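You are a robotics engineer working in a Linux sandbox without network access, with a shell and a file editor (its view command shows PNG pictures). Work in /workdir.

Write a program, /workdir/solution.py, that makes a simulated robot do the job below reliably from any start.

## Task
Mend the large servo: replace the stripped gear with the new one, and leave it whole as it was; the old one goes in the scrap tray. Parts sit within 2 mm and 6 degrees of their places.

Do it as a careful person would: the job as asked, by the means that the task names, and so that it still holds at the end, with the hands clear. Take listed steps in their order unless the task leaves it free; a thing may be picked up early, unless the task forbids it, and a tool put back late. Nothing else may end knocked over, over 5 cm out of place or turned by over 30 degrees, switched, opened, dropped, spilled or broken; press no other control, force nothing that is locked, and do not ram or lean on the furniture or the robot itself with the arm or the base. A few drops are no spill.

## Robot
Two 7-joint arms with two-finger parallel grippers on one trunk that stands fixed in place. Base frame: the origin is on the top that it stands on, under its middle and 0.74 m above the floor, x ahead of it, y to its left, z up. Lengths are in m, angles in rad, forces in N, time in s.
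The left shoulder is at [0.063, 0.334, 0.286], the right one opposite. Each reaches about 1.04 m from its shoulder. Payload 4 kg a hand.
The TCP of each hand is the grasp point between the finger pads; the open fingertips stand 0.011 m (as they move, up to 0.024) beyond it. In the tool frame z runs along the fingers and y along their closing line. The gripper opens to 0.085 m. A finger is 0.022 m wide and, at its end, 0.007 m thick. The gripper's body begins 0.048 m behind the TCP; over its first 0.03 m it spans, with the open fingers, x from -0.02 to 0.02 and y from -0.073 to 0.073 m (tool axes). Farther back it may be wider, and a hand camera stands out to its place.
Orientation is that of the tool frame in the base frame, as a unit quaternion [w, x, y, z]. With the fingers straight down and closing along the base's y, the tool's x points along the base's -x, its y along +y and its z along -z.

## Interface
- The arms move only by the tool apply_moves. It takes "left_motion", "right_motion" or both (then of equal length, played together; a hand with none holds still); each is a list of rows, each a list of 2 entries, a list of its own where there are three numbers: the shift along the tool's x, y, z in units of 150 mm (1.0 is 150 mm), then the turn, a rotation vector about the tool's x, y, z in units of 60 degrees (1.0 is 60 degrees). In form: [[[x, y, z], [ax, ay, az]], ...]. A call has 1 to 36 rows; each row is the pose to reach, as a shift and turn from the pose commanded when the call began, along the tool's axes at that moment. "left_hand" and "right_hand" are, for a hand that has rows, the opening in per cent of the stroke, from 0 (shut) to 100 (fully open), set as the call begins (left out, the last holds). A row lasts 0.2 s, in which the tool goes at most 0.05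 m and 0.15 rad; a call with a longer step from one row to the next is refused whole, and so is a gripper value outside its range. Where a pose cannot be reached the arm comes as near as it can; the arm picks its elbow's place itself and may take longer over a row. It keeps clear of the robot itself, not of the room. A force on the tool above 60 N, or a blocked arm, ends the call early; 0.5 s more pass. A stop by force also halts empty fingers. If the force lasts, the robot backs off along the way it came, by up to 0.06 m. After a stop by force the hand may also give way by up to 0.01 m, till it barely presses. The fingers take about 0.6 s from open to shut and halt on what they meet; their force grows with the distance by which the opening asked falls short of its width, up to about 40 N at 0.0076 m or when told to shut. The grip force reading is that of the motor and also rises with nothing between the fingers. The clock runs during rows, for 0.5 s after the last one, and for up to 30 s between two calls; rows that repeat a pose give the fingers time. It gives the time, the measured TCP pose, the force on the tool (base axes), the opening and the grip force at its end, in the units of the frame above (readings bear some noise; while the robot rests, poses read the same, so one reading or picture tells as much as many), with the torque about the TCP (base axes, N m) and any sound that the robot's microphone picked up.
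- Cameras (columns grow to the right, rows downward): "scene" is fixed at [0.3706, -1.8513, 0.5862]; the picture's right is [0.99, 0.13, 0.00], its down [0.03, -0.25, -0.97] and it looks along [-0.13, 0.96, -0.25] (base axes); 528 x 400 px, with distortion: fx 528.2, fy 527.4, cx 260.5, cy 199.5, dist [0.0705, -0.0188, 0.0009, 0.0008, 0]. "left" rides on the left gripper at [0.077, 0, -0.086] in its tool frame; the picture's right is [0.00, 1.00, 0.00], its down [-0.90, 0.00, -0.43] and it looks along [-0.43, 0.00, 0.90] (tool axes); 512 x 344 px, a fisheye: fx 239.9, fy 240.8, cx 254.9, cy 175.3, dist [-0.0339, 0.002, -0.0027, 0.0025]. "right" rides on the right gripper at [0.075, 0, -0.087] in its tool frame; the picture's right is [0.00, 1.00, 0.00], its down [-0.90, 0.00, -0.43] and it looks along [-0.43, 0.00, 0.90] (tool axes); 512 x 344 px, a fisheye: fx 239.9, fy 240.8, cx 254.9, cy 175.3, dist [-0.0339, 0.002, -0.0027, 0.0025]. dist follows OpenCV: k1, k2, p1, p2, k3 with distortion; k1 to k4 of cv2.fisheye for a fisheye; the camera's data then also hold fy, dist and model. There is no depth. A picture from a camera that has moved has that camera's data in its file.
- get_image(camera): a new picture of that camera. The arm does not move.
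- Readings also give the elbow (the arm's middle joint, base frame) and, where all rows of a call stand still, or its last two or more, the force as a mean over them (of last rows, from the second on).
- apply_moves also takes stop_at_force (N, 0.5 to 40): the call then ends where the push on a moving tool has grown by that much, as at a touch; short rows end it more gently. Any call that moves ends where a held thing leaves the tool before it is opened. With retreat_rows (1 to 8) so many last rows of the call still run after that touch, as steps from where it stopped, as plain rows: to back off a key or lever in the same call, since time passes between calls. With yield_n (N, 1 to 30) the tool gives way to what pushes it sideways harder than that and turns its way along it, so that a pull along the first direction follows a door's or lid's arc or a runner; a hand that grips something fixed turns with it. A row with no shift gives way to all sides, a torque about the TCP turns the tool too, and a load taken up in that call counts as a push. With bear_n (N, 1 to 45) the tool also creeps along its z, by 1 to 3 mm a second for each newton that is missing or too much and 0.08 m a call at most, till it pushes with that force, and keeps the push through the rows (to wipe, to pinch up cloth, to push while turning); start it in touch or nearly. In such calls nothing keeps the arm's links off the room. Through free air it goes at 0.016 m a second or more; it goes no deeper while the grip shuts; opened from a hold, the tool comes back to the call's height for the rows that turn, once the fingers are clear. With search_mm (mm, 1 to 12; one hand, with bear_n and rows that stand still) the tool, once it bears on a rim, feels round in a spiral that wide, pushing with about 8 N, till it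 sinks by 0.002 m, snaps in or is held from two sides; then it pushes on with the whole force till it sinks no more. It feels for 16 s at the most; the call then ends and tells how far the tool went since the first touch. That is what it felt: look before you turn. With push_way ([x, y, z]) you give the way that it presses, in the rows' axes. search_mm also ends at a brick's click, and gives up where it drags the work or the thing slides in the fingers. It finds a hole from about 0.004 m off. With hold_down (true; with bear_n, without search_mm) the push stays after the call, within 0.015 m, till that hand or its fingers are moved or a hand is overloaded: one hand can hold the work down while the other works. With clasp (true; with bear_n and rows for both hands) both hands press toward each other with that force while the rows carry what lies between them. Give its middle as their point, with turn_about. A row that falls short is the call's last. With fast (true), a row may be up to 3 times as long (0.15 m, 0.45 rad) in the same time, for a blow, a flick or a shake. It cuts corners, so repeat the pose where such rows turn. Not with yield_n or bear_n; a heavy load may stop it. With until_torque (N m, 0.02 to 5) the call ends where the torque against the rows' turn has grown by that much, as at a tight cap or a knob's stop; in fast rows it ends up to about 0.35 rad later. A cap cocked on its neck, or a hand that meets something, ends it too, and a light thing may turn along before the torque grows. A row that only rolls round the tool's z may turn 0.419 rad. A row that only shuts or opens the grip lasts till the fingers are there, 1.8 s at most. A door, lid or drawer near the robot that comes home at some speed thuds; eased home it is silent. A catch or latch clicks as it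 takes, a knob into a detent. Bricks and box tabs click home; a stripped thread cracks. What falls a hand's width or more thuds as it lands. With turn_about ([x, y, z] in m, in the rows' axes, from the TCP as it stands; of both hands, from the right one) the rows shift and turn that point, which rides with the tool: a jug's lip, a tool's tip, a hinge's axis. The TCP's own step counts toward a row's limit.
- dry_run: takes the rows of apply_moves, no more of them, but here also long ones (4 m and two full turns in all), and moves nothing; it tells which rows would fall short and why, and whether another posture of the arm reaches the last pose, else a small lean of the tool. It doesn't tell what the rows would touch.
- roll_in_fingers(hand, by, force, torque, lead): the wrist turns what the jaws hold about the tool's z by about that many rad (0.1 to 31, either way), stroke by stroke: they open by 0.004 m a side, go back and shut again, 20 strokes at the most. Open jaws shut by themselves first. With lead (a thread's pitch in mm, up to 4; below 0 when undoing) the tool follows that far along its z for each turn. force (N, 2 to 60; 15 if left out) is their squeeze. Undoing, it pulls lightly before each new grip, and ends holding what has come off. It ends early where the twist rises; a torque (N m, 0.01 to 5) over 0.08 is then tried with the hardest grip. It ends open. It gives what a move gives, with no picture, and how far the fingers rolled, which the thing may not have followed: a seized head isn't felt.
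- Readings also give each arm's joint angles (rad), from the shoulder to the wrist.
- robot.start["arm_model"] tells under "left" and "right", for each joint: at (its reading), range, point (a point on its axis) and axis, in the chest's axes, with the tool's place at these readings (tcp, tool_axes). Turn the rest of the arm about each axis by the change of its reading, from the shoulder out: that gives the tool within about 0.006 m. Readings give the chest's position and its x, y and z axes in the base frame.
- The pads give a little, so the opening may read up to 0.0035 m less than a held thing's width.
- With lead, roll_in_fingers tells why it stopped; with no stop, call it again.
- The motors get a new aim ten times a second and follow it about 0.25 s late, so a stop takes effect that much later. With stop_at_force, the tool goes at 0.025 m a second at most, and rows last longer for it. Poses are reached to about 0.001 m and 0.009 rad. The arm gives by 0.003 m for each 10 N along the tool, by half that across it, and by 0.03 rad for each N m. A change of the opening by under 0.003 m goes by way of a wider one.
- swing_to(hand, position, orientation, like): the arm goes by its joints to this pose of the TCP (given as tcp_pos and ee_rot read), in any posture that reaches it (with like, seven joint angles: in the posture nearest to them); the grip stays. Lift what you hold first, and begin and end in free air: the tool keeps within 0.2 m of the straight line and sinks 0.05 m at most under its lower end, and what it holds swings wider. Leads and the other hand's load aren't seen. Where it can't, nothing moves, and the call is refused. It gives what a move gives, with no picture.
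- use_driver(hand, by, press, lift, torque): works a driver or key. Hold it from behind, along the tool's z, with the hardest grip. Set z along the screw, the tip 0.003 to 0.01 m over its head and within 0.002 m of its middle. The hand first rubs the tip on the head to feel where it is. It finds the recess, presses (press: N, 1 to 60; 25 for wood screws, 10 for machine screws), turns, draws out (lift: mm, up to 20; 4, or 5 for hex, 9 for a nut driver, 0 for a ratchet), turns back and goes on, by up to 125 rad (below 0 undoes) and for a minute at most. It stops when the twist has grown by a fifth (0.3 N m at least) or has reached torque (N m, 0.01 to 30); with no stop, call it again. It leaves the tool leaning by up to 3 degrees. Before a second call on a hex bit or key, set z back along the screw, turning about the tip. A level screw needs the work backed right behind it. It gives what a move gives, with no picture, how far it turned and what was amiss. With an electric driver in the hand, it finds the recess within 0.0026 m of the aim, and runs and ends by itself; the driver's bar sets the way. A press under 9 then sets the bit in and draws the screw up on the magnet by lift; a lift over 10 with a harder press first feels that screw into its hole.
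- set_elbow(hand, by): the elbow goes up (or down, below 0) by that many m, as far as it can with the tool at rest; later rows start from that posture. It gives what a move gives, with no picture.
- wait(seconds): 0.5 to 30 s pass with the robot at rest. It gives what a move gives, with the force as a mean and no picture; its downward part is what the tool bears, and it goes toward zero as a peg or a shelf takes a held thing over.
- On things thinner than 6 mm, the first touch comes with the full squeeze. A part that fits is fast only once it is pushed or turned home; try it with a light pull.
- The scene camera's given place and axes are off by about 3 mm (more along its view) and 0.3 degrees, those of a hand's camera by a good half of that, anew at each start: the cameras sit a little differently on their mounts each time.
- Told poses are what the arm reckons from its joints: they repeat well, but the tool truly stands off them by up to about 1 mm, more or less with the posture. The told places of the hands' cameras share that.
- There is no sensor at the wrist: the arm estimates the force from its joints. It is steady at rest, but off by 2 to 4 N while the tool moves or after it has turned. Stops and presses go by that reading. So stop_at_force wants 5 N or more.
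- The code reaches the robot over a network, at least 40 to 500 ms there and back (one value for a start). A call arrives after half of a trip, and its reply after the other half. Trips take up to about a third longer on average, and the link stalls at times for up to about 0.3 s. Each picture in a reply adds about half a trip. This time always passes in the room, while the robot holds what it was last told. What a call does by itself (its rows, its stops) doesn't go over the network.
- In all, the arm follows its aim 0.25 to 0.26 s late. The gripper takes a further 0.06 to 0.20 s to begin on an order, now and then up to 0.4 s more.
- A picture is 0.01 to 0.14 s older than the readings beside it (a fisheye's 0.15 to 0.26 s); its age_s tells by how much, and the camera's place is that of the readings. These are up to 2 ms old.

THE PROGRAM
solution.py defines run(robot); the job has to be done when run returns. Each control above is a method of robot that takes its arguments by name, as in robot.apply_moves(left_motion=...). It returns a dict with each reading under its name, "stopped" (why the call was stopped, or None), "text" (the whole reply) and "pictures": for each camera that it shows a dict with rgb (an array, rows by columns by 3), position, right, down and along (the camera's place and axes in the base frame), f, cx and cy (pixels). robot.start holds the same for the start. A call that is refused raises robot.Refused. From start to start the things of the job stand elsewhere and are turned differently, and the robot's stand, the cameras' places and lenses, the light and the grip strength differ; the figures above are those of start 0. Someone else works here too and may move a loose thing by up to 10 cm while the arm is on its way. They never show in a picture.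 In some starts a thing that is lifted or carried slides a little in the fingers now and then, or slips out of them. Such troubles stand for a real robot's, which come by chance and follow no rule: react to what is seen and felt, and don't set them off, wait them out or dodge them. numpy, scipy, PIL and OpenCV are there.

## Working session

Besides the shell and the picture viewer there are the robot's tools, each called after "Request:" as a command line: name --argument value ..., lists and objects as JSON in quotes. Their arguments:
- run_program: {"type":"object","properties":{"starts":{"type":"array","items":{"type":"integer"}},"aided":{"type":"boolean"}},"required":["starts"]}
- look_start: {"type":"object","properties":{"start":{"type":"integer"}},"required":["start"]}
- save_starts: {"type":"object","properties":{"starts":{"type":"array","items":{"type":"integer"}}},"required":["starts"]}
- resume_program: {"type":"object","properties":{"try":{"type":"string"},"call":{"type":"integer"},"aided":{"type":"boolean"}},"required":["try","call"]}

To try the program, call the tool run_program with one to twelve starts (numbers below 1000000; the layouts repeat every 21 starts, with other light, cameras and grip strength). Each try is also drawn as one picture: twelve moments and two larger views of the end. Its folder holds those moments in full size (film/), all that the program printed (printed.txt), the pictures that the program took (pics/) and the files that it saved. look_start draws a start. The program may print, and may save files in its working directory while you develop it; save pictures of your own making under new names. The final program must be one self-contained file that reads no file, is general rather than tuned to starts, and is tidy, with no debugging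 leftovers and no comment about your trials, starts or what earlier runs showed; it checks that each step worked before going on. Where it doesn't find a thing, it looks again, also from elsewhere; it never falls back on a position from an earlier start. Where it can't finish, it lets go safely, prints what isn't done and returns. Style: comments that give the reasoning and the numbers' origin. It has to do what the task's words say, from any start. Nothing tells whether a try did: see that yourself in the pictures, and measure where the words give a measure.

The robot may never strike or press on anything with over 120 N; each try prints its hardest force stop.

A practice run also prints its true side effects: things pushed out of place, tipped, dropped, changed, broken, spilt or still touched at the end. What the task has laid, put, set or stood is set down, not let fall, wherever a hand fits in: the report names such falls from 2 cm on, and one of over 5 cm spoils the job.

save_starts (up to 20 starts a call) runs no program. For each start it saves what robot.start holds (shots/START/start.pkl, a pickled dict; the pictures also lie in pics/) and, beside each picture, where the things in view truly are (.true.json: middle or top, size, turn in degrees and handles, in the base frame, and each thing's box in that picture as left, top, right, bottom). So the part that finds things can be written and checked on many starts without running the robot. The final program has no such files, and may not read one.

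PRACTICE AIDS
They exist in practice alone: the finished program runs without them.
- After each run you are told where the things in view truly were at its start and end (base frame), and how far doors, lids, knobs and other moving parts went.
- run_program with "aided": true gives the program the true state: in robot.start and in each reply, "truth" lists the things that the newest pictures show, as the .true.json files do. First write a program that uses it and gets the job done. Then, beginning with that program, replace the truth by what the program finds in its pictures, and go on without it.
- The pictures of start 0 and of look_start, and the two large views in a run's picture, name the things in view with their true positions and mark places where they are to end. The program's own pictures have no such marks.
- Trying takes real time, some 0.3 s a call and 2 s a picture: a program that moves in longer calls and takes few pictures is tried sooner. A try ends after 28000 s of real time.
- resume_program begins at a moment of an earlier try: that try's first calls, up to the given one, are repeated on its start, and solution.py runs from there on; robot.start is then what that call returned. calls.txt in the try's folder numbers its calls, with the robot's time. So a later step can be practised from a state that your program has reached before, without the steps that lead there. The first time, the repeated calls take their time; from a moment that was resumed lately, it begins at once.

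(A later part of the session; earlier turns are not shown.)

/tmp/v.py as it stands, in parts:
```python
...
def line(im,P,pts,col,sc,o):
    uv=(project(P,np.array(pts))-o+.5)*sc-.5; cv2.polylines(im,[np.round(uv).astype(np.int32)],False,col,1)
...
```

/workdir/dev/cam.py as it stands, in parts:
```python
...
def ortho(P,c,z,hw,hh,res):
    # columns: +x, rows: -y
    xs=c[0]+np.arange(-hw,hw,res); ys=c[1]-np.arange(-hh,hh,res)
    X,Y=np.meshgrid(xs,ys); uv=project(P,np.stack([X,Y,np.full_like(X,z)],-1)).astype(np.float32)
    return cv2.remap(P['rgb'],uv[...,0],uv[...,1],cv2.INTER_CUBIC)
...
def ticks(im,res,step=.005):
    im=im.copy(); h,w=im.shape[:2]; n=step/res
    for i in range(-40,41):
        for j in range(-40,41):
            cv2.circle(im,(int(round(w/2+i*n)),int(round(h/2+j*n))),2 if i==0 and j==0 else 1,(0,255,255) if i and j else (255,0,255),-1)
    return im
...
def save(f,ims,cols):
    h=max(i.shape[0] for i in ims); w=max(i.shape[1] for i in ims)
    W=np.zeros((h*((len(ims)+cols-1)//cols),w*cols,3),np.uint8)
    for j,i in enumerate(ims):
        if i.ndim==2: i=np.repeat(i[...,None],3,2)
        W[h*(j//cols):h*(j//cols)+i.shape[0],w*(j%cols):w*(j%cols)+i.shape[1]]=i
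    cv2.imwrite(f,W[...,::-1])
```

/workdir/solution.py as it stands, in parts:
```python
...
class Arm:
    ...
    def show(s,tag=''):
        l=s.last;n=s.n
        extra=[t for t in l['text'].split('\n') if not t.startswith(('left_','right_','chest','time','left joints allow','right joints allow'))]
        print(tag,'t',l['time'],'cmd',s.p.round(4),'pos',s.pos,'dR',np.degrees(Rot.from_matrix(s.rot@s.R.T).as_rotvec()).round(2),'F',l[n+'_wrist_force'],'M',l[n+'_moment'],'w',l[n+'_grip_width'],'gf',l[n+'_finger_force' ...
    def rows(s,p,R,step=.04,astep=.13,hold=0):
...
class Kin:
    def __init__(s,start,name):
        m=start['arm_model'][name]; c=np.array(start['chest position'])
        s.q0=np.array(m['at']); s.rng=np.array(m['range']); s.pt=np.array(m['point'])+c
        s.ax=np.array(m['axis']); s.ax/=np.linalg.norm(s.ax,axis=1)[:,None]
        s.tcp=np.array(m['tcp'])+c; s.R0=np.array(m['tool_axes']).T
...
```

View /workdir/pics/a.png

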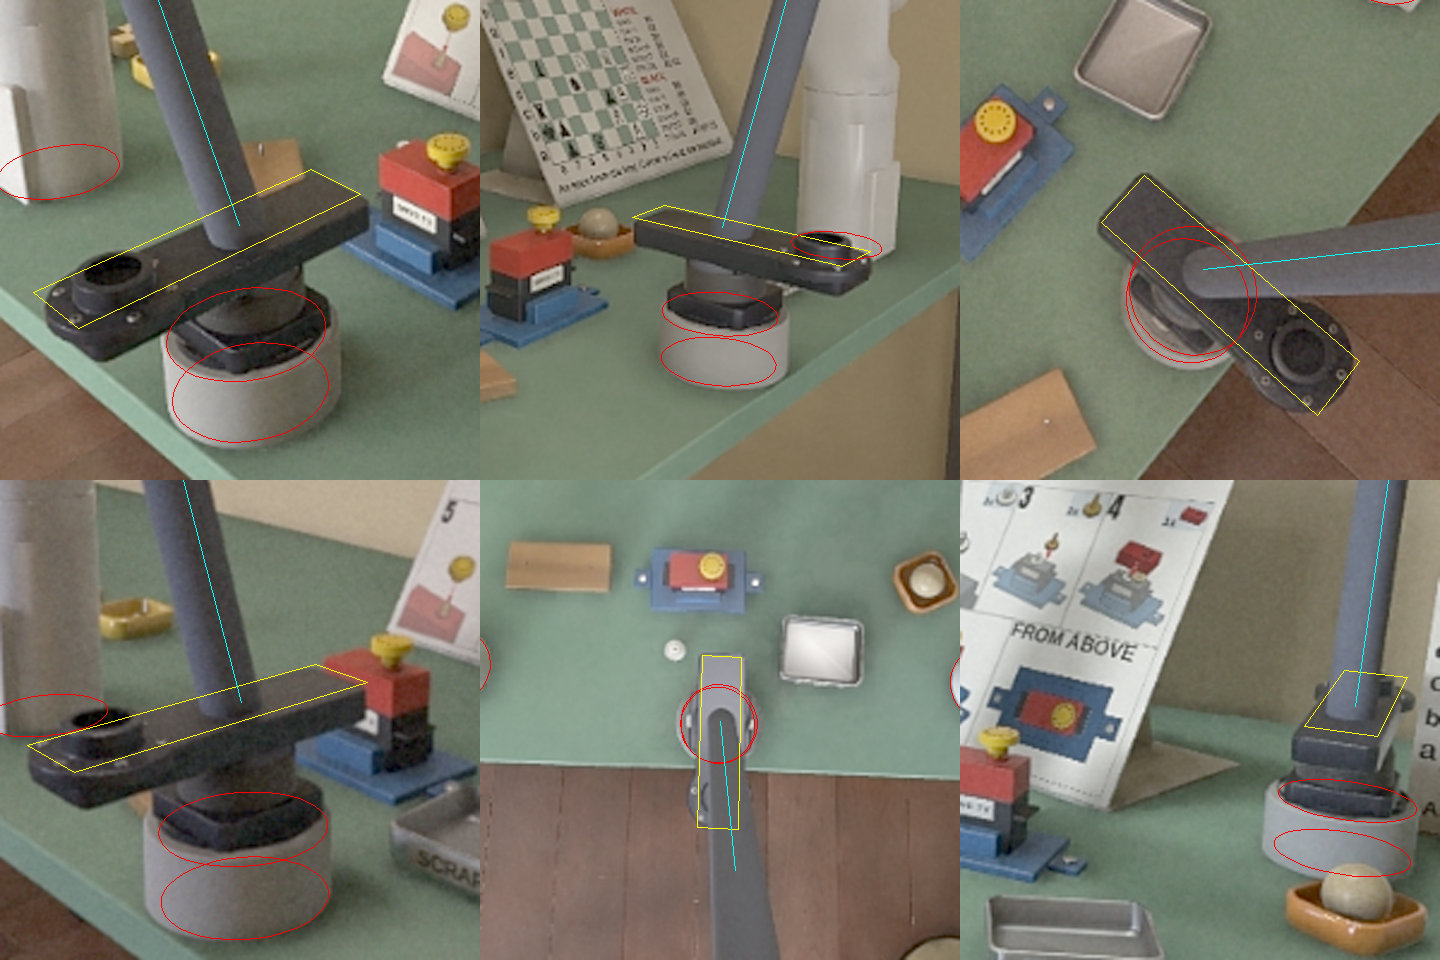

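View /workdir/pics/b.png

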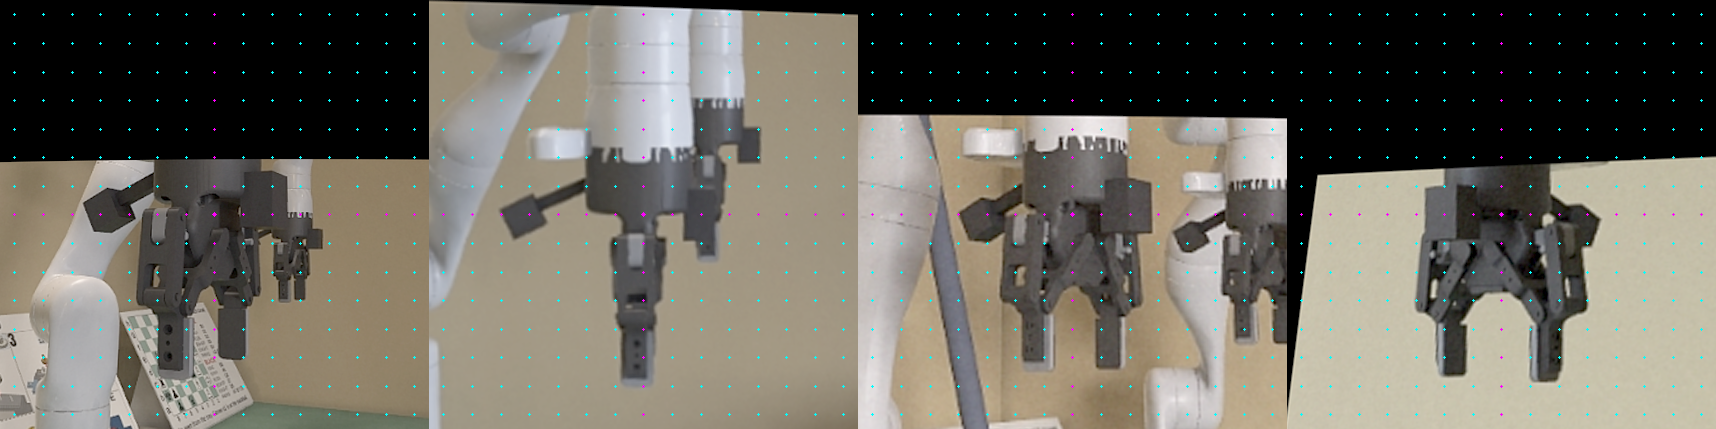

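```bash
cd /workdir
cat > dev/mk.sh <<'E'
#!/bin/bash
cd /workdir
python3 - "$@" <<'P'
import sys,glob
fs=sorted(glob.glob('dev/p[0-9]_*.py'))+sys.argv[1:]
open('solution.py','w').write('\n\n\n'.join(open(f).read().strip('\n') for f in fs)+'\n')
P
python3 -c "import ast;ast.parse(open('/workdir/solution.py').read())"
E
chmod +x dev/mk.sh
cat > dev/p1_geom.py <<'E'
"""Mend the large servo."""
import itertools

import cv2
import numpy as np
from scipy import ndimage
from scipy.optimize import least_squares
from scipy.spatial.transform import Rotation

# ======================================================================
# Geometry
# ======================================================================

UP = np.array([0.0, 0.0, 1.0])
FINGERS_DOWN = np.diag([1.0, -1.0, -1.0])


def unit(v):
    return v / (np.linalg.norm(v, axis=-1, keepdims=True) + 1e-12)


def wrap(angle, period=2 * np.pi):
    return (angle + period / 2) % period - period / 2


def turn(rotvec):
    return Rotation.from_rotvec(rotvec).as_matrix()


def turn_of(matrix):
    return Rotation.from_matrix(matrix).as_rotvec()


def turn_z(angle):
    return turn(np.multiply.outer(angle, UP))


def turn_y(angle):
    return turn(np.multiply.outer(angle, [0.0, 1.0, 0.0]))


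def tip_over(axis):
    """The shortest turn (a rotation vector) that takes the vertical to this axis."""
    return unit(np.cross(UP, axis)) * np.arccos(np.clip(axis[2], -1, 1))


def tool_down(yaw, lean=0.0):
    """Tool axes with the fingers down and the camera on the side that yaw names.

    A lean above 0 turns the tool about its closing line so that the camera rises.
    """
    return turn_z(yaw) @ FINGERS_DOWN @ turn_y(lean)


class Pose:
    """A place p and axes R (as columns)."""

    def __init__(self, p, R=np.eye(3)):
        self.p = np.array(p, float)
        self.R = np.array(R, float)

    def __mul__(self, other):
        return Pose(self.p + self.R @ other.p, self.R @ other.R)

    def inverse(self):
        return Pose(-self.R.T @ self.p, self.R.T)

    def apply(self, points):
        return np.asarray(points, float) @ self.R.T + self.p

    def shifted(self, by):
        return Pose(self.p + by, self.R)

    def raised(self, by):
        return self.shifted(by * UP)

    @property
    def axis(self):
        return self.R[:, 2]

    @property
    def tilt(self):
        return np.arccos(np.clip(self.R[2, 2], -1, 1))

    @property
    def yaw(self):
        return np.arctan2(self.R[1, 0], self.R[0, 0])
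E
cat > dev/p4_motion.py <<'E'
# ======================================================================
# The arms
# ======================================================================

STROKE = 0.085                       # full opening
ROW_SHIFT, ROW_TURN = 0.150, np.pi / 3   # the units of a row
MOST_ROWS = 36
CAMERA_IN_TOOL = np.array([0.076, 0.0, -0.087])
# The fingertips are above everything on the bench (see TALLEST) from this TCP height on.
SAFE_HEIGHT = 0.32

# The trunk as capsules (end, end, radius), measured in the scene camera's pictures:
# its foot, the two long edges of the plate on it, and the mast that leans backward.
TRUNK = [((0.0, 0.0, 0.0), (0.0, 0.0, 0.045), 0.052),
         ((-0.11, 0.012, 0.093), (0.061, 0.012, 0.093), 0.016),
         ((-0.11, -0.012, 0.093), (0.061, -0.012, 0.093), 0.016),
         ((0.0, 0.0, 0.1), (-0.175, 0.0, 0.8), 0.02)]
SELF_MARGIN = 0.008                  # the arm model is good to 0.006 m


class Trouble(Exception):
    """A step didn't work; it can be tried again after a new look."""


class Slipped(Trouble):
    """The part left the fingers."""


def finger_reach(opening):
    """How far the fingertips stand beyond the TCP: they swing on 57 mm links, from
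    0.011 m when open to 0.024 m when nearly shut."""
    return min(0.024, np.sqrt(0.05715 ** 2 - (opening / 2 - 0.0049) ** 2) - 0.032)


def hand_spheres(opening):
    """Spheres (x, y, z, radius; tool frame) that cover the hand above its fingertips."""
    half, tip = opening / 2, finger_reach(opening)
    spheres = [(0, 0, -0.075, 0.024), (0, 0, -0.135, 0.042),           # palm, body
               (0, 0, -0.18, 0.042), (0, 0, -0.225, 0.042), (0, 0, -0.27, 0.05),
               (0.083, 0, -0.098, 0.02), (0.055, 0, -0.115, 0.013),    # camera on its stalk
               (-0.04, 0, -0.103, 0.024)]                              # cable box
    for side in (-1, 1):
        spheres += [(0, side * (half + 0.005), tip - 0.036, 0.013),    # finger
                    (0, side * (half + 0.014), tip - 0.06, 0.02),      # knuckles
                    (0, side * 0.048, -0.07, 0.024),
                    (0.058, side * 0.026, -0.15, 0.024)]               # the wrist's sensor bar
    return np.array(spheres)


def distance_to_segment(points, a, b):
    a, b = np.asarray(a, float), np.asarray(b, float)
    along = np.clip((points - a) @ (b - a) / ((b - a) @ (b - a)), 0, 1)
    return np.linalg.norm(points - a - along[..., None] * (b - a), axis=-1)


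class Arm:
    """One arm, always worked with its elbow up in the plane through base and wrist."""

    def __init__(self, robot, name, bench):
        self.robot, self.name, self.bench = robot, name, bench
        self.other = None
        self.reply = robot.start
        self.pose = self.measured        # the commanded pose, from which rows count
        self.opening = STROKE
        self.load = None                 # spheres round the held part, in the tool frame
        self.resting = False
        self.mount = np.zeros(6)         # correction of the camera's told place and axes
        model = robot.start["arm_model"][name]
        joints = np.array(model["point"]) + robot.start["chest position"]
        self.limits = np.array(model["range"])
        self.side = -model["axis"][0][2]         # +1 left, -1 right: they mirror each other
        self.shoulder = np.array([joints[0, 0], joints[0, 1], joints[1, 2]])
        self.upper = np.linalg.norm(joints[3] - joints[1])
        self.fore = np.linalg.norm(joints[5] - joints[3])
        self.hand = np.linalg.norm(np.subtract(model["tcp"], model["point"][5]))

    # ---- readings

    def read(self, what):
        return np.array(self.reply[f"{self.name}_{what}"], float)

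    @property
    def measured(self):
        return Pose(self.read("tcp_pos"), Rotation.from_quat(np.roll(self.read("ee_rot"), -1)).as_matrix())

    @property
    def width(self):
        return float(self.read("grip_width"))

    def heard(self, sound):
        return any(line.startswith("heard") and sound in line for line in self.reply["text"].split("\n"))

    def capsules(self):
        """This arm as the other one's obstacle."""
        tool = self.measured
        elbow, wrist = self.read("elbow"), tool.p - self.hand * tool.axis
        return [(self.shoulder * [1, 1, 0], self.shoulder, 0.05), (self.shoulder, elbow, 0.055),
                (elbow, wrist, 0.06), (wrist, tool.p - 0.08 * tool.axis, 0.1)]

    # ---- what can be reached, and without touching anything

    def solve(self, places, axes):
        """Joint angles, elbows and wrists for many tool poses at once."""
        wrist = places - self.hand * axes[:, :, 2]
        to = wrist - self.shoulder
        bearing = np.arctan2(to[:, 1], to[:, 0])
        cosine = ((to ** 2).sum(1) - self.upper ** 2 - self.fore ** 2) / (2 * self.upper * self.fore)
        bend = np.arccos(np.clip(cosine, -1, 1))
        pitch = (np.arctan2(np.hypot(to[:, 0], to[:, 1]), to[:, 2])
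                 - np.arctan2(self.fore * np.sin(bend), self.upper + self.fore * np.cos(bend)))
        elbow = self.shoulder + self.upper * (turn_z(bearing) @ turn_y(pitch))[:, :, 2]
        # What is left for the wrist is a z-y-z turn; its last joint reads 0 with the camera outward.
        rest = (turn_z(bearing) @ turn_y(pitch + bend)).transpose(0, 2, 1) @ axes @ turn_z(np.pi)
        roll = wrap(np.arctan2(rest[:, 1, 2], rest[:, 0, 2]), np.pi)
        rest = turn_z(-roll) @ rest
        nod, twist = np.arctan2(rest[:, 0, 2], rest[:, 2, 2]), np.arctan2(rest[:, 1, 0], rest[:, 1, 1])
        angles = np.stack([-self.side * bearing, pitch, 0 * bend, bend,
                           self.side * roll, nod, self.side * twist], 1)
        return angles, elbow, wrist

    def room(self, places, axes, opening, load=None):
        """For many tool poses, the least clearance in m; below 0 if it touches or can't be reached."""
        angles, elbow, wrist = self.solve(places, axes)
        spheres = hand_spheres(opening)
        if load is not None:
            spheres = np.vstack([spheres, load])
        centres = places[:, None] + np.einsum("nij,kj->nki", axes, spheres[:, :3])
        room = self.bench.headroom(centres, spheres[:, 3]).min(1)

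        share = np.linspace(0, 1, 7)[None, :, None]
        forearm = wrist[:, None] + share * (elbow - wrist)[:, None]
        upper_arm = elbow[:, None] + share[:, :4] * (self.shoulder - elbow)[:, None]
        everything = np.concatenate([centres, forearm, upper_arm], 1)
        radii = np.r_[spheres[:, 3], np.full(11, 0.052)]
        for a, b, radius in TRUNK + self.other.capsules():
            gap = distance_to_segment(everything, a, b) - radii - radius
            room = np.minimum(room, gap.min(1) - SELF_MARGIN)
        gap = distance_to_segment(centres, self.shoulder * [1, 1, 0], self.shoulder) - spheres[:, 3] - 0.055
        room = np.minimum(room, gap.min(1) - SELF_MARGIN)

        # The elbow wanders a little by itself, so the rolling joints keep more in reserve.
        reserve = np.array([0.3, 0.1, 0.0, 0.025, 0.3, 0.1, 0.3])
        within = (angles > self.limits[:, 0] + reserve) & (angles < self.limits[:, 1] - reserve)
        # Near a stretched elbow, or with a straight wrist rolled aside, small steps need large turns.
        steady = (angles[:, 3] > 0.3) & ((np.abs(angles[:, 5]) > 0.2) | (np.abs(angles[:, 4]) < 0.6))
        return np.where(within.all(1) & steady & (np.abs(angles[:, 4]) < 1.4), room, -1.0)

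    def room_at(self, poses, opening, load=None):
        return self.room(np.array([pose.p for pose in poses]), np.array([pose.R for pose in poses]), opening, load)

    # ---- ways through free air

    def _state(self, pose):
        """A pose as (x, y, z, twist, tilt about x, tilt about y). The twist counts from the
        arm's own bearing, so a straight line in these numbers never winds the wrist past its end."""
        tilt = tip_over(-pose.axis)
        level = Pose(pose.p, turn(-tilt) @ pose.R)
        to = pose.p - self.hand * pose.axis - self.shoulder
        return np.r_[pose.p, wrap(level.yaw - np.arctan2(to[1], to[0])), tilt[:2]]

    def _poses(self, states):
        tilt = turn(np.c_[states[:, 4:], np.zeros(len(states))])
        to = states[:, :3] + self.hand * tilt[:, :, 2] - self.shoulder
        return states[:, :3], tilt @ turn_z(states[:, 3] + np.arctan2(to[:, 1], to[:, 0])) @ FINGERS_DOWN

    def _along(self, corners, shift, angle):
        """Poses along straight lines between states, in steps of this shift and angle at most."""
        states = []
        for a, b in zip(corners, corners[1:]):
            axes = self._poses(np.linspace(a, b, 9))[1]
            swing = 8 * np.linalg.norm(turn_of(axes[1:] @ axes[:-1].transpose(0, 2, 1)), axis=1).max()
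            count = int(np.ceil(max(np.linalg.norm(b[:3] - a[:3]) / shift, swing / angle, 1)))
            states.append(np.linspace(a, b, count + 1)[1:])
        return self._poses(np.vstack(states))

    def _plan(self, goal):
        """The shortest clear way: straight, else up, across and down, if need be round a corner."""
        a, b = self._state(self.pose), self._state(goal)
        ways = [[a, b]]
        top = max(a[2], b[2])
        asides = [(0, 0)] + [(r * np.cos(t), r * np.sin(t))
                             for r in (0.08, 0.16, 0.3) for t in np.arange(8) * np.pi / 4]
        for height in {top, top + 0.03, top + 0.07, max(top, 0.24), max(top, SAFE_HEIGHT + 0.02)}:
            over_a, over_b = np.r_[a[:2], height, a[3:]], np.r_[b[:2], height, b[3:]]
            for aside, turned in itertools.product(asides, (0.5, 0.0, 1.0)):
                corner = np.r_[(a[:2] + b[:2]) / 2 + aside, height, a[3:] + turned * (b[3:] - a[3:])]
                ways.append([a, over_a, corner, over_b, b])
        ways.sort(key=lambda way: np.linalg.norm(np.diff(way, axis=0) * [1, 1, 1, 0.1, 0.1, 0.1], axis=1).sum())

        half, tip = self.opening / 2 + 0.003, finger_reach(self.opening) - 0.012
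        load = np.array([(0, -half, tip, 0.013), (0, half, tip, 0.013)])
        if self.load is not None:
            load = np.vstack([load, self.load])
        # Where an end itself is tight, the way may be as tight near that end, but no tighter.
        ends = np.minimum(self.room_at([self.pose, goal], self.opening, load), 0) - 0.002
        for way in ways:
            way = [state for i, state in enumerate(way) if i in (0, 1) or not np.allclose(state, way[i - 1])]
            places, axes = self._along(way, 0.012, 0.12)
            need = np.zeros(len(places))
            for end, room in zip((a, b), ends):
                near = np.linalg.norm(places[:, :2] - end[:2], axis=1) < 0.005
                need[near] = np.minimum(need[near], room)
            if (self.room(places, axes, self.opening, load) >= need).all():
                return way
        return None

    # ---- moving

    def _play(self, poses, opening=None, **options):
        """One call of apply_moves through these poses. True if something stopped it."""
        back = self.pose.inverse()
        rows = [[(step.p / ROW_SHIFT).tolist(), (turn_of(step.R) / ROW_TURN).tolist()]
                for step in (back * pose for pose in poses)]
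        options[f"{self.name}_motion"] = rows
        if opening is not None:
            options[f"{self.name}_hand"] = float(np.clip(100 * opening / STROKE, 0, 100))
        self.resting = False
        try:
            self.reply = self.other.reply = self.robot.apply_moves(**options)
        except self.robot.Refused as refusal:
            raise Trouble(f"a move was refused ({refusal})")
        stop = self.reply["stopped"] or ""
        short = "out of reach" in self.reply["text"]
        if "on the row's line" in stop:
            way = unit(poses[-1].p - self.pose.p)
            self.pose = Pose(self.pose.p + way * (way @ (self.measured.p - self.pose.p)), poses[-1].R)
        elif stop or short or "bear_n" in options or "yield_n" in options:
            self.pose = self.measured
        else:
            self.pose = poses[-1]
        self.opening = max(self.width, 0.0)
        # The thinnest thing ever held is the 8 mm shaft.
        if self.load is not None and self.width < 0.003:
            self.load = None
            raise Slipped("the part slipped out of the fingers")
        if short:
            raise Trouble("the arm fell short of a pose")
        return bool(stop)

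    def _follow(self, poses, opening=None):
        for first in range(0, len(poses), MOST_ROWS):
            if self._play(poses[first:first + MOST_ROWS], opening):
                raise Trouble(f"a move was stopped ({self.reply['stopped']})")
            opening = None

    def _line(self, goal, step):
        shift, swing = goal.p - self.pose.p, turn_of(goal.R @ self.pose.R.T)
        count = int(np.ceil(max(np.linalg.norm(shift) / step, np.linalg.norm(swing) / 0.1, 1)))
        count = min(count, MOST_ROWS)
        return [Pose(self.pose.p + shift * k / count, turn(swing * k / count) @ self.pose.R)
                for k in range(1, count + 1)]

    def slide(self, goal, step=0.015, opening=None):
        """A straight move, with step metres a row."""
        self._follow(self._line(goal, step), opening)

    def feel(self, goal, force=6.0, step=0.002):
        """A slow straight move that ends at a touch. True if it touched."""
        return self._play(self._line(goal, step), stop_at_force=force)

    def set_fingers(self, opening):
        self._play([self.pose] * 2, opening)

    def travel(self, goal, opening=None):
        """Go through free air. False, with nothing moved, if there is no clear way."""
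        before = self.opening
        self.opening = max(before, opening or 0.0)
        way = self._plan(goal)
        self.opening = before
        if way is None:
            return False
        # A part is carried at 0.1 m/s, an empty hand goes at nearly the rows' limit.
        places, axes = self._along(way, 0.04 if self.load is None else 0.02, 0.135)
        self._follow([Pose(p, R) for p, R in zip(places, axes)] + [goal], opening)
        return True

    def station(self, bearing, radius):
        """A pose high over the bench, with the camera outward; a bearing above 0 is to the arm's own side."""
        yaw = self.side * np.radians(bearing)
        place = self.shoulder + radius * turn_z(yaw)[:, 0]
        return Pose([place[0], place[1], SAFE_HEIGHT], tool_down(yaw))

    def rest(self):
        """Get out of the other arm's way, to this arm's own side."""
        if not self.resting:
            self.resting = self.travel(self.station(80, 0.3), STROKE)
        return self.resting
E
cat > dev/x_survey.py <<'E'
import pickle
class FakeBench:
    def headroom(s,c,r): return c[...,2]-r-.27
def run(robot):
    b=FakeBench(); L=Arm(robot,'left',b); R=Arm(robot,'right',b); L.other=R; R.other=L
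    out=[]
    def pic(a):
        o=robot.get_image(camera=a.name); P=dict(o['pictures'][a.name]); P['truth']=o.get('truth'); P['arm']=a.name; P['tcp']=a.measured.p; P['R']=a.measured.R; P['w']=a.width; out.append(P)
        print(a.name,a.reply['time'],((a.measured.p-a.pose.p)*1000).round(1),a.read('joint angles').round(2),a.solve(a.pose.p[None],a.pose.R[None])[0].round(2))
    first,second=(L,R) if L.pose.p[1]+R.pose.p[1]>0 else (R,L)
    S=[(-70,.28),(-35,.46),(0,.3),(35,.44),(80,.3)]
    print(first.rest())
    for a,SS in ((second,S),(first,S[::-1])):
        for s in SS:
            if a.travel(a.station(*s)): pic(a)
            else: print('no way',a.name,s)
    pickle.dump(out,open('views.pkl','wb'))
    print('.'*1500)
E
dev/mk.sh dev/x_survey.py; sed -i "s/print('.'\*1500)/pass/" solution.py
```

```text
(no output)
```

Request:
run_program --starts '[105,106]' --aided true

```text
start 105: the program crashed; ended at 18 s after 8 calls; force stops 1, the hardest at 60 N; side effects: none; picture: runs/007_start105/film.png
truly, at the start (base frame, m): new gear middle [0.071, -0.227, 0.012], turned 65.0 degrees; gear cover middle [0.123, -0.23, 0.062], turned 90.0 degrees; drive wheel middle [0.123, -0.214, 0.086], turned 90.0 degrees; scrap top [0.262, -0.112, 0.004], turned 114.0 degrees; puzzle piece middle [0.223, -0.621, 0.009], turned 3.0 degrees; gear holder middle [0.214, -0.41, 0.011], turned 84.0 degrees; scrap tray middle [0.262, -0.112, 0.012], turned 114.0 degrees; puzzle piece middle [0.223, -0.718, 0.009], turned 179.0 degrees
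truly, at the end (base frame, m): new gear middle [0.071, -0.227, 0.012], turned 65.0 degrees; gear cover middle [0.123, -0.23, 0.062], turned 90.0 degrees; drive wheel middle [0.123, -0.214, 0.086], turned 90.0 degrees; scrap top [0.262, -0.112, 0.004], turned 114.0 degrees; small dish middle [0.073, -0.62, 0.011], turned 90.0 degrees; puzzle piece middle [0.083, -0.718, 0.009], turned -1.0 degrees; puzzle piece middle [0.223, -0.621, 0.009], turned 3.0 degrees; puzzle piece middle [0.223, -0.718, 0.009], turned 179.0 degrees; puzzle piece middle [0.083, -0.815, 0.009], turned 92.0 degrees; puzzle piece middle [0.223, -0.815, 0.009], turned 87.0 degrees; gear holder middle [0.214, -0.41, 0.011], turned 84.0 degrees
True
left 8.7 [-0.2  0.8 -0.6] [ 1.02 -0.06 -0.18  1.88 -0.01  1.32  0.02] [[ 1.22 -0.06  0.    1.88  0.    1.33 -0.  ]]
left 12.1 [ 0.4  0.9 -0.3] [ 0.71  0.36  0.16  1.37 -0.06  1.42  0.06] [[ 0.61  0.36  0.    1.37  0.    1.41 -0.  ]]
left 15.2 [-0.7  0.4 -0.1] [ 0.39 -0.03  0.39  1.84  0.01  1.32 -0.01] [[-0.   -0.01  0.    1.83  0.    1.32 -0.  ]]
Traceback (most recent call last):
  File "solution.py", line 393, in run
    if a.travel(a.station(*s)): pic(a)
       ~~~~~~~~^^^^^^^^^^^^^^^
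  File "solution.py", line 363, in travel
    self._follow([Pose(p, R) for p, R in zip(places, axes)] + [goal], opening)
    ~~~~~~~~~~~~^^^^^^^^^^^^^^^^^^^^^^^^^^^^^^^^^^^^^^^^^^^^^^^^^^^^^^^^^^^^^^
  File "solution.py", line 332, in _follow
    raise Trouble(f"a move was stopped ({self.reply['stopped']})")
<run_path>.Trouble: a move was stopped (stopped in row 5 (left hand): the force on the tool passed its limit at 60 N (the readings are from after the stop); the commanded pose is now the measured one)

start 106: the program crashed; ended at 18 s after 10 calls; force stops 1, the hardest at 60 N; side effects: none; picture: runs/007_start106/film.png
truly, at the start (base frame, m): new gear middle [0.161, 0.321, 0.008], turned 45.0 degrees; gear cover middle [0.177, 0.03, 0.062], turned -90.0 degrees; drive wheel middle [0.177, 0.014, 0.086], turned -90.0 degrees; scrap top [0.275, -0.013, 0.004], turned 92.0 degrees; leaflet middle [0.504, 0.001, 0.133], turned -94.0 degrees; scrap tray middle [0.275, -0.013, 0.012], turned 92.0 degrees; trackball ball middle [0.238, -0.247, 0.025], turned 179.0 degrees; small dish middle [0.238, -0.247, 0.011], turned -84.0 degrees; puzzle piece middle [0.217, 0.518, 0.009], turned 179.0 degrees; puzzle piece middle [0.217, 0.615, 0.009], turned -88.0 degrees; small dish middle [0.227, 0.42, 0.011], turned -90.0 degrees; position card middle [0.466, -0.435, 0.124], turned -90.0 degrees
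truly, at the end (base frame, m): new gear middle [0.161, 0.321, 0.008], turned 45.0 degrees; gear cover middle [0.177, 0.03, 0.062], turned -90.0 degrees; drive wheel middle [0.177, 0.014, 0.086], turned -90.0 degrees; puzzle piece middle [0.077, 0.615, 0.009], turned -93.0 degrees; position card middle [0.466, -0.435, 0.124], turned -90.0 degrees; puzzle piece middle [0.217, 0.615, 0.009], turned -88.0 degrees; puzzle piece middle [0.077, 0.518, 0.009], turned -1.0 degrees; puzzle piece middle [0.217, 0.518, 0.009], turned 179.0 degrees; puzzle piece middle [0.077, 0.421, 0.009], turned -177.0 degrees; small dish middle [0.227, 0.42, 0.011], turned -90.0 degrees
True
right 9.0 [ 0.  -0.2 -0.2] [ 0.77 -0.05 -0.42  1.86 -0.02  1.33  0.04] [[ 1.22 -0.06  0.    1.88 -0.    1.33  0.  ]]
right 11.5 [-0.3 -0.  -0.5] [ 0.5   0.38 -0.16  1.36  0.06  1.42 -0.04] [[ 0.61  0.36  0.    1.37 -0.    1.41  0.  ]]
right 13.7 [-0.4 -0.2  0.2] [ 0.1  -0.01  0.11  1.83 -0.    1.32  0.01] [[ 0.   -0.01  0.    1.83 -0.    1.32  0.  ]]
right 16.1 [ 0.1 -0.1  0.3] [-0.28  0.33  0.47  1.44 -0.15  1.41  0.15] [[-0.61  0.32  0.    1.44 -0.    1.39  0.  ]]
Traceback (most recent call last):
  File "solution.py", line 393, in run
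    if a.travel(a.station(*s)): pic(a)
       ~~~~~~~~^^^^^^^^^^^^^^^
  File "solution.py", line 363, in travel
    self._follow([Pose(p, R) for p, R in zip(places, axes)] + [goal], opening)
    ~~~~~~~~~~~~^^^^^^^^^^^^^^^^^^^^^^^^^^^^^^^^^^^^^^^^^^^^^^^^^^^^^^^^^^^^^^
  File "solution.py", line 332, in _follow
    raise Trouble(f"a move was stopped ({self.reply['stopped']})")
<run_path>.Trouble: a move was stopped (stopped in row 6 (right hand): the force on the tool passed its limit at 60 N (the readings are from after the stop); the commanded pose is now the measured one)
```

View /workdir/runs/007_start105/film.png

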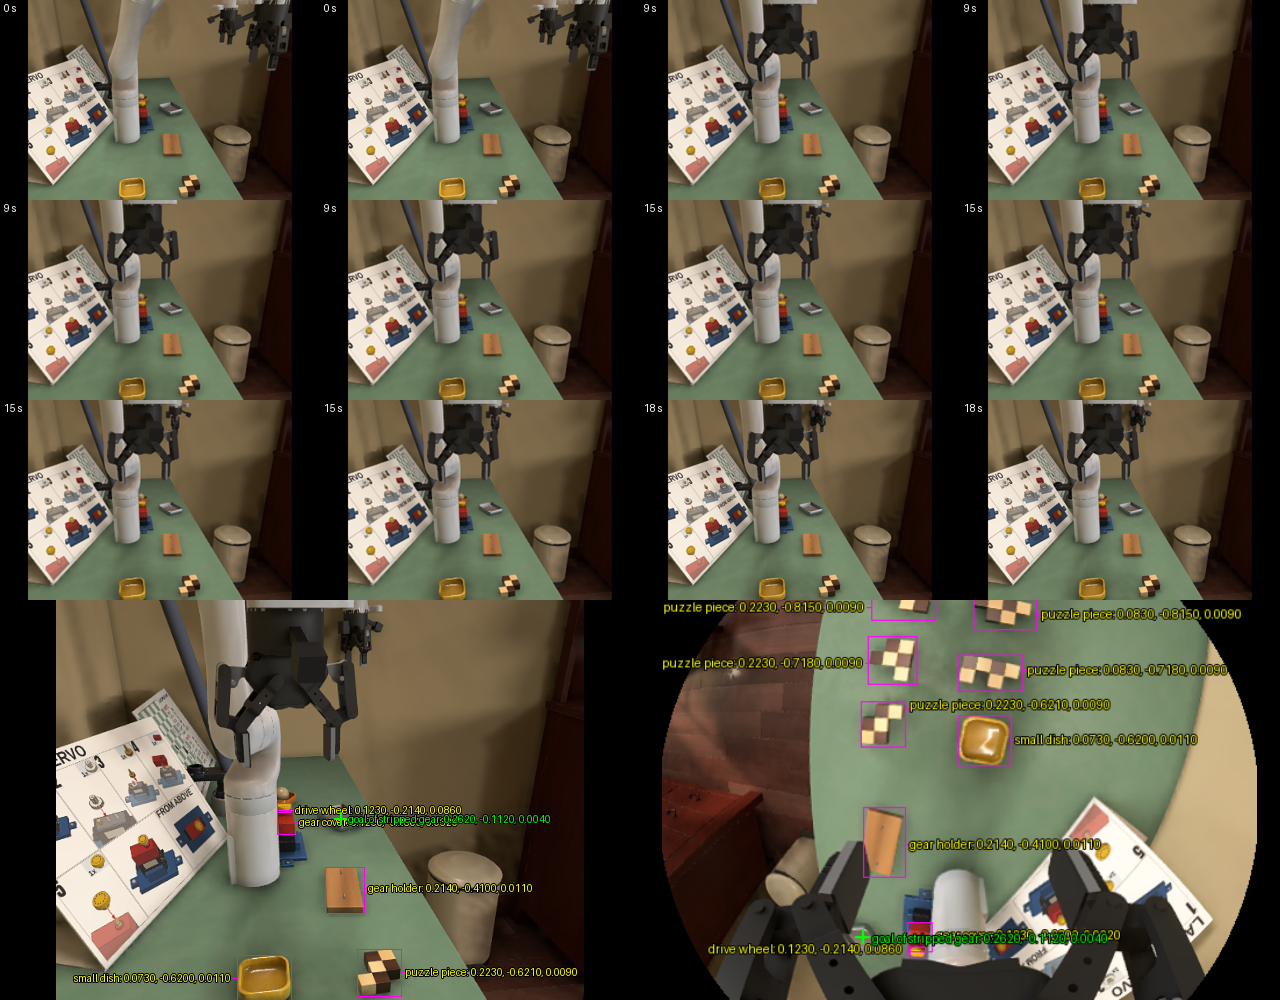

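```bash
cd /workdir; ls -la --time-style=full-iso runs/007_start10*/ runs/007_start10*/pics | grep -v json | cut -c30-; cat runs/007_start105/calls.txt
```

```text
96 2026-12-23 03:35:54.536852176 +0000 .
96 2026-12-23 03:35:12.640854058 +0000 ..
59 1970-01-01 00:00:00.000000000 +0000 calls.txt
96 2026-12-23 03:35:54.524852177 +0000 film
41 1970-01-01 00:00:00.000000000 +0000 film.png
96 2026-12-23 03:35:40.918325278 +0000 pics
27 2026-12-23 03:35:43.580852668 +0000 printed.txt
71 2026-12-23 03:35:12.645718956 +0000 solution.py



96 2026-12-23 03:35:40.918325278 +0000 .
96 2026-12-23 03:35:54.536852176 +0000 ..
96 1970-01-01 00:00:00.000000000 +0000 000_left.png
83 1970-01-01 00:00:00.000000000 +0000 000_right.png
41 1970-01-01 00:00:00.000000000 +0000 000_scene.png
62 1970-01-01 00:00:00.000000000 +0000 004_left.png
36 1970-01-01 00:00:00.000000000 +0000 006_left.png
07 1970-01-01 00:00:00.000000000 +0000 009_left.png



96 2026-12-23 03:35:55.180852147 +0000 .
96 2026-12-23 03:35:12.640854058 +0000 ..
00 1970-01-01 00:00:00.000000000 +0000 calls.txt
96 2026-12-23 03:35:55.168852148 +0000 film
66 1970-01-01 00:00:00.000000000 +0000 film.png
96 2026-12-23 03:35:42.283263969 +0000 pics
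49 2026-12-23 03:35:44.836852612 +0000 printed.txt
71 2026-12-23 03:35:08.646002636 +0000 solution.py



96 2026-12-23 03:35:42.283263969 +0000 .
96 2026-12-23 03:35:55.180852147 +0000 ..
77 1970-01-01 00:00:00.000000000 +0000 000_left.png
70 1970-01-01 00:00:00.000000000 +0000 000_right.png
37 1970-01-01 00:00:00.000000000 +0000 000_scene.png
58 1970-01-01 00:00:00.000000000 +0000 004_right.png
87 1970-01-01 00:00:00.000000000 +0000 006_right.png
98 1970-01-01 00:00:00.000000000 +0000 008_right.png
80 1970-01-01 00:00:00.000000000 +0000 011_right.png
1 4.2 s apply_moves
2 8.7 s apply_moves
3 9.2 s get_image
4 12.1 s apply_moves
5 12.5 s get_image
6 15.2 s apply_moves
7 15.6 s get_image
8 17.7 s apply_moves
```

```bash
cd /workdir; cat >> dev/cam.py <<'E'
import json
def loadpng(f):
    P=json.load(open(f[:-4]+'.json'))
    for k in ('position','right','down','along','dist'): P[k]=np.array(P[k])
    P['rgb']=cv2.imread(f)[...,::-1].copy(); return P
E
cat > /tmp/v.py <<'E'
import sys; sys.path.insert(0,'dev')
from cam import *
ims=[]
for f,c in (('runs/007_start105/pics/009_left.png',(.3,.3)),('runs/007_start106/pics/011_right.png',(.3,-.5))):
    P=loadpng(f); print(P['position']); ims+=[P['rgb'],ticks(ortho(P,c,0,.4,.4,.0023),.0023,.1)]
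save('pics/a.png',ims,2)
E
python3 /tmp/v.py
```

```text
[0.4346 0.33   0.4075]
[ 0.4829 -0.6251  0.4071]
```

View /workdir/pics/a.png

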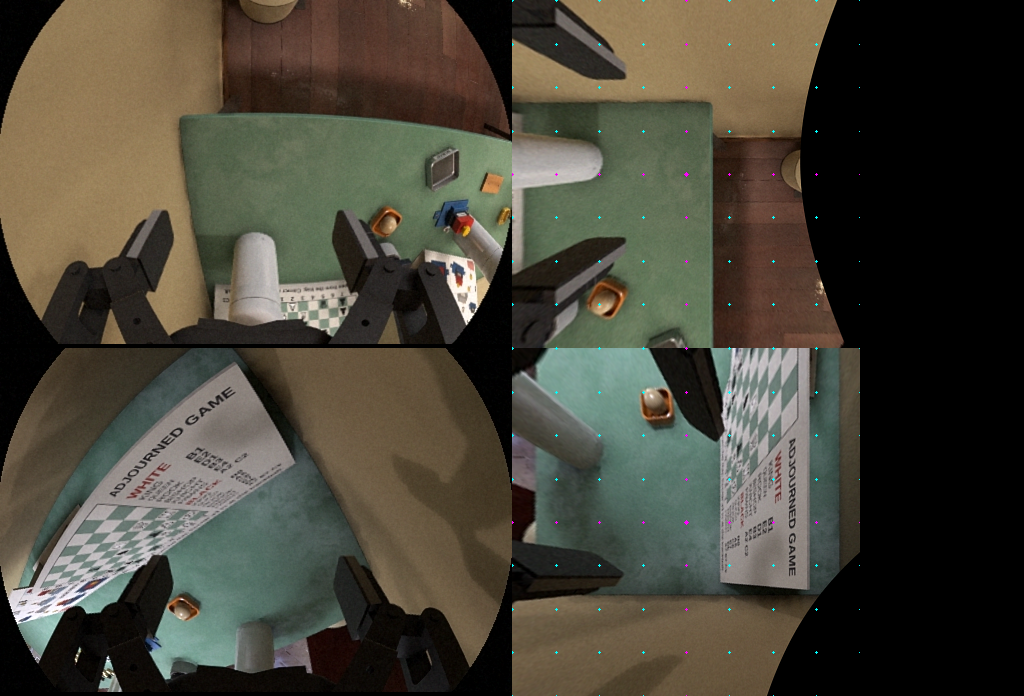

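```bash
cd /workdir
cat > dev/x_survey.py <<'E'
import pickle
class FakeBench:
    h=.27
    def headroom(s,c,r): return c[...,2]-r-np.where(c[...,0]>.3,.27,s.h)
def run(robot):
    b=FakeBench(); L=Arm(robot,'left',b); R=Arm(robot,'right',b); L.other=R; R.other=L
    out=[];T={}
    def pic(a):
        o=robot.get_image(camera=a.name); P=dict(o['pictures'][a.name]); P['truth']=o.get('truth'); P['arm']=a.name; P['tcp']=a.measured.p; P['R']=a.measured.R; P['w']=a.width; out.append(P)
        for t in o['truth']: T[t['name']]=t
    def go(a,x,y,z,yaw,p=True):
        if a.travel(Pose([x,y,z],tool_down(np.radians(yaw)))):
            if p: pic(a)
        else: print('no way',a.name,x,y,z,yaw)
    def rest(a): go(a,.36,.33*a.side,.32,0,False)
    first,second=(L,R) if L.pose.p[1]+R.pose.p[1]>0 else (R,L)
    rest(first)
    go(second,.2,0,.32,0); go(second,.34,.2*second.side,.32,0); rest(second)
    go(first,.34,.2*first.side,.32,0); rest(first); pic(first)
    c=T['gear cover']['centre']
    a=R if 0<c[1]<.3 else L
    for yaw in ((0,90,180) if a is R or c[1]>0 else (0,-50)): go(a,c[0]+.01,c[1]+.01,.15*0+.32,yaw,False) if yaw==0 else None; b.h=.1; go(a,c[0]+.01,c[1]+.01,.15,yaw)
    pickle.dump(out,open('views.pkl','wb'))
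E
dev/mk.sh dev/x_survey.py
```

```text
(no output)
```

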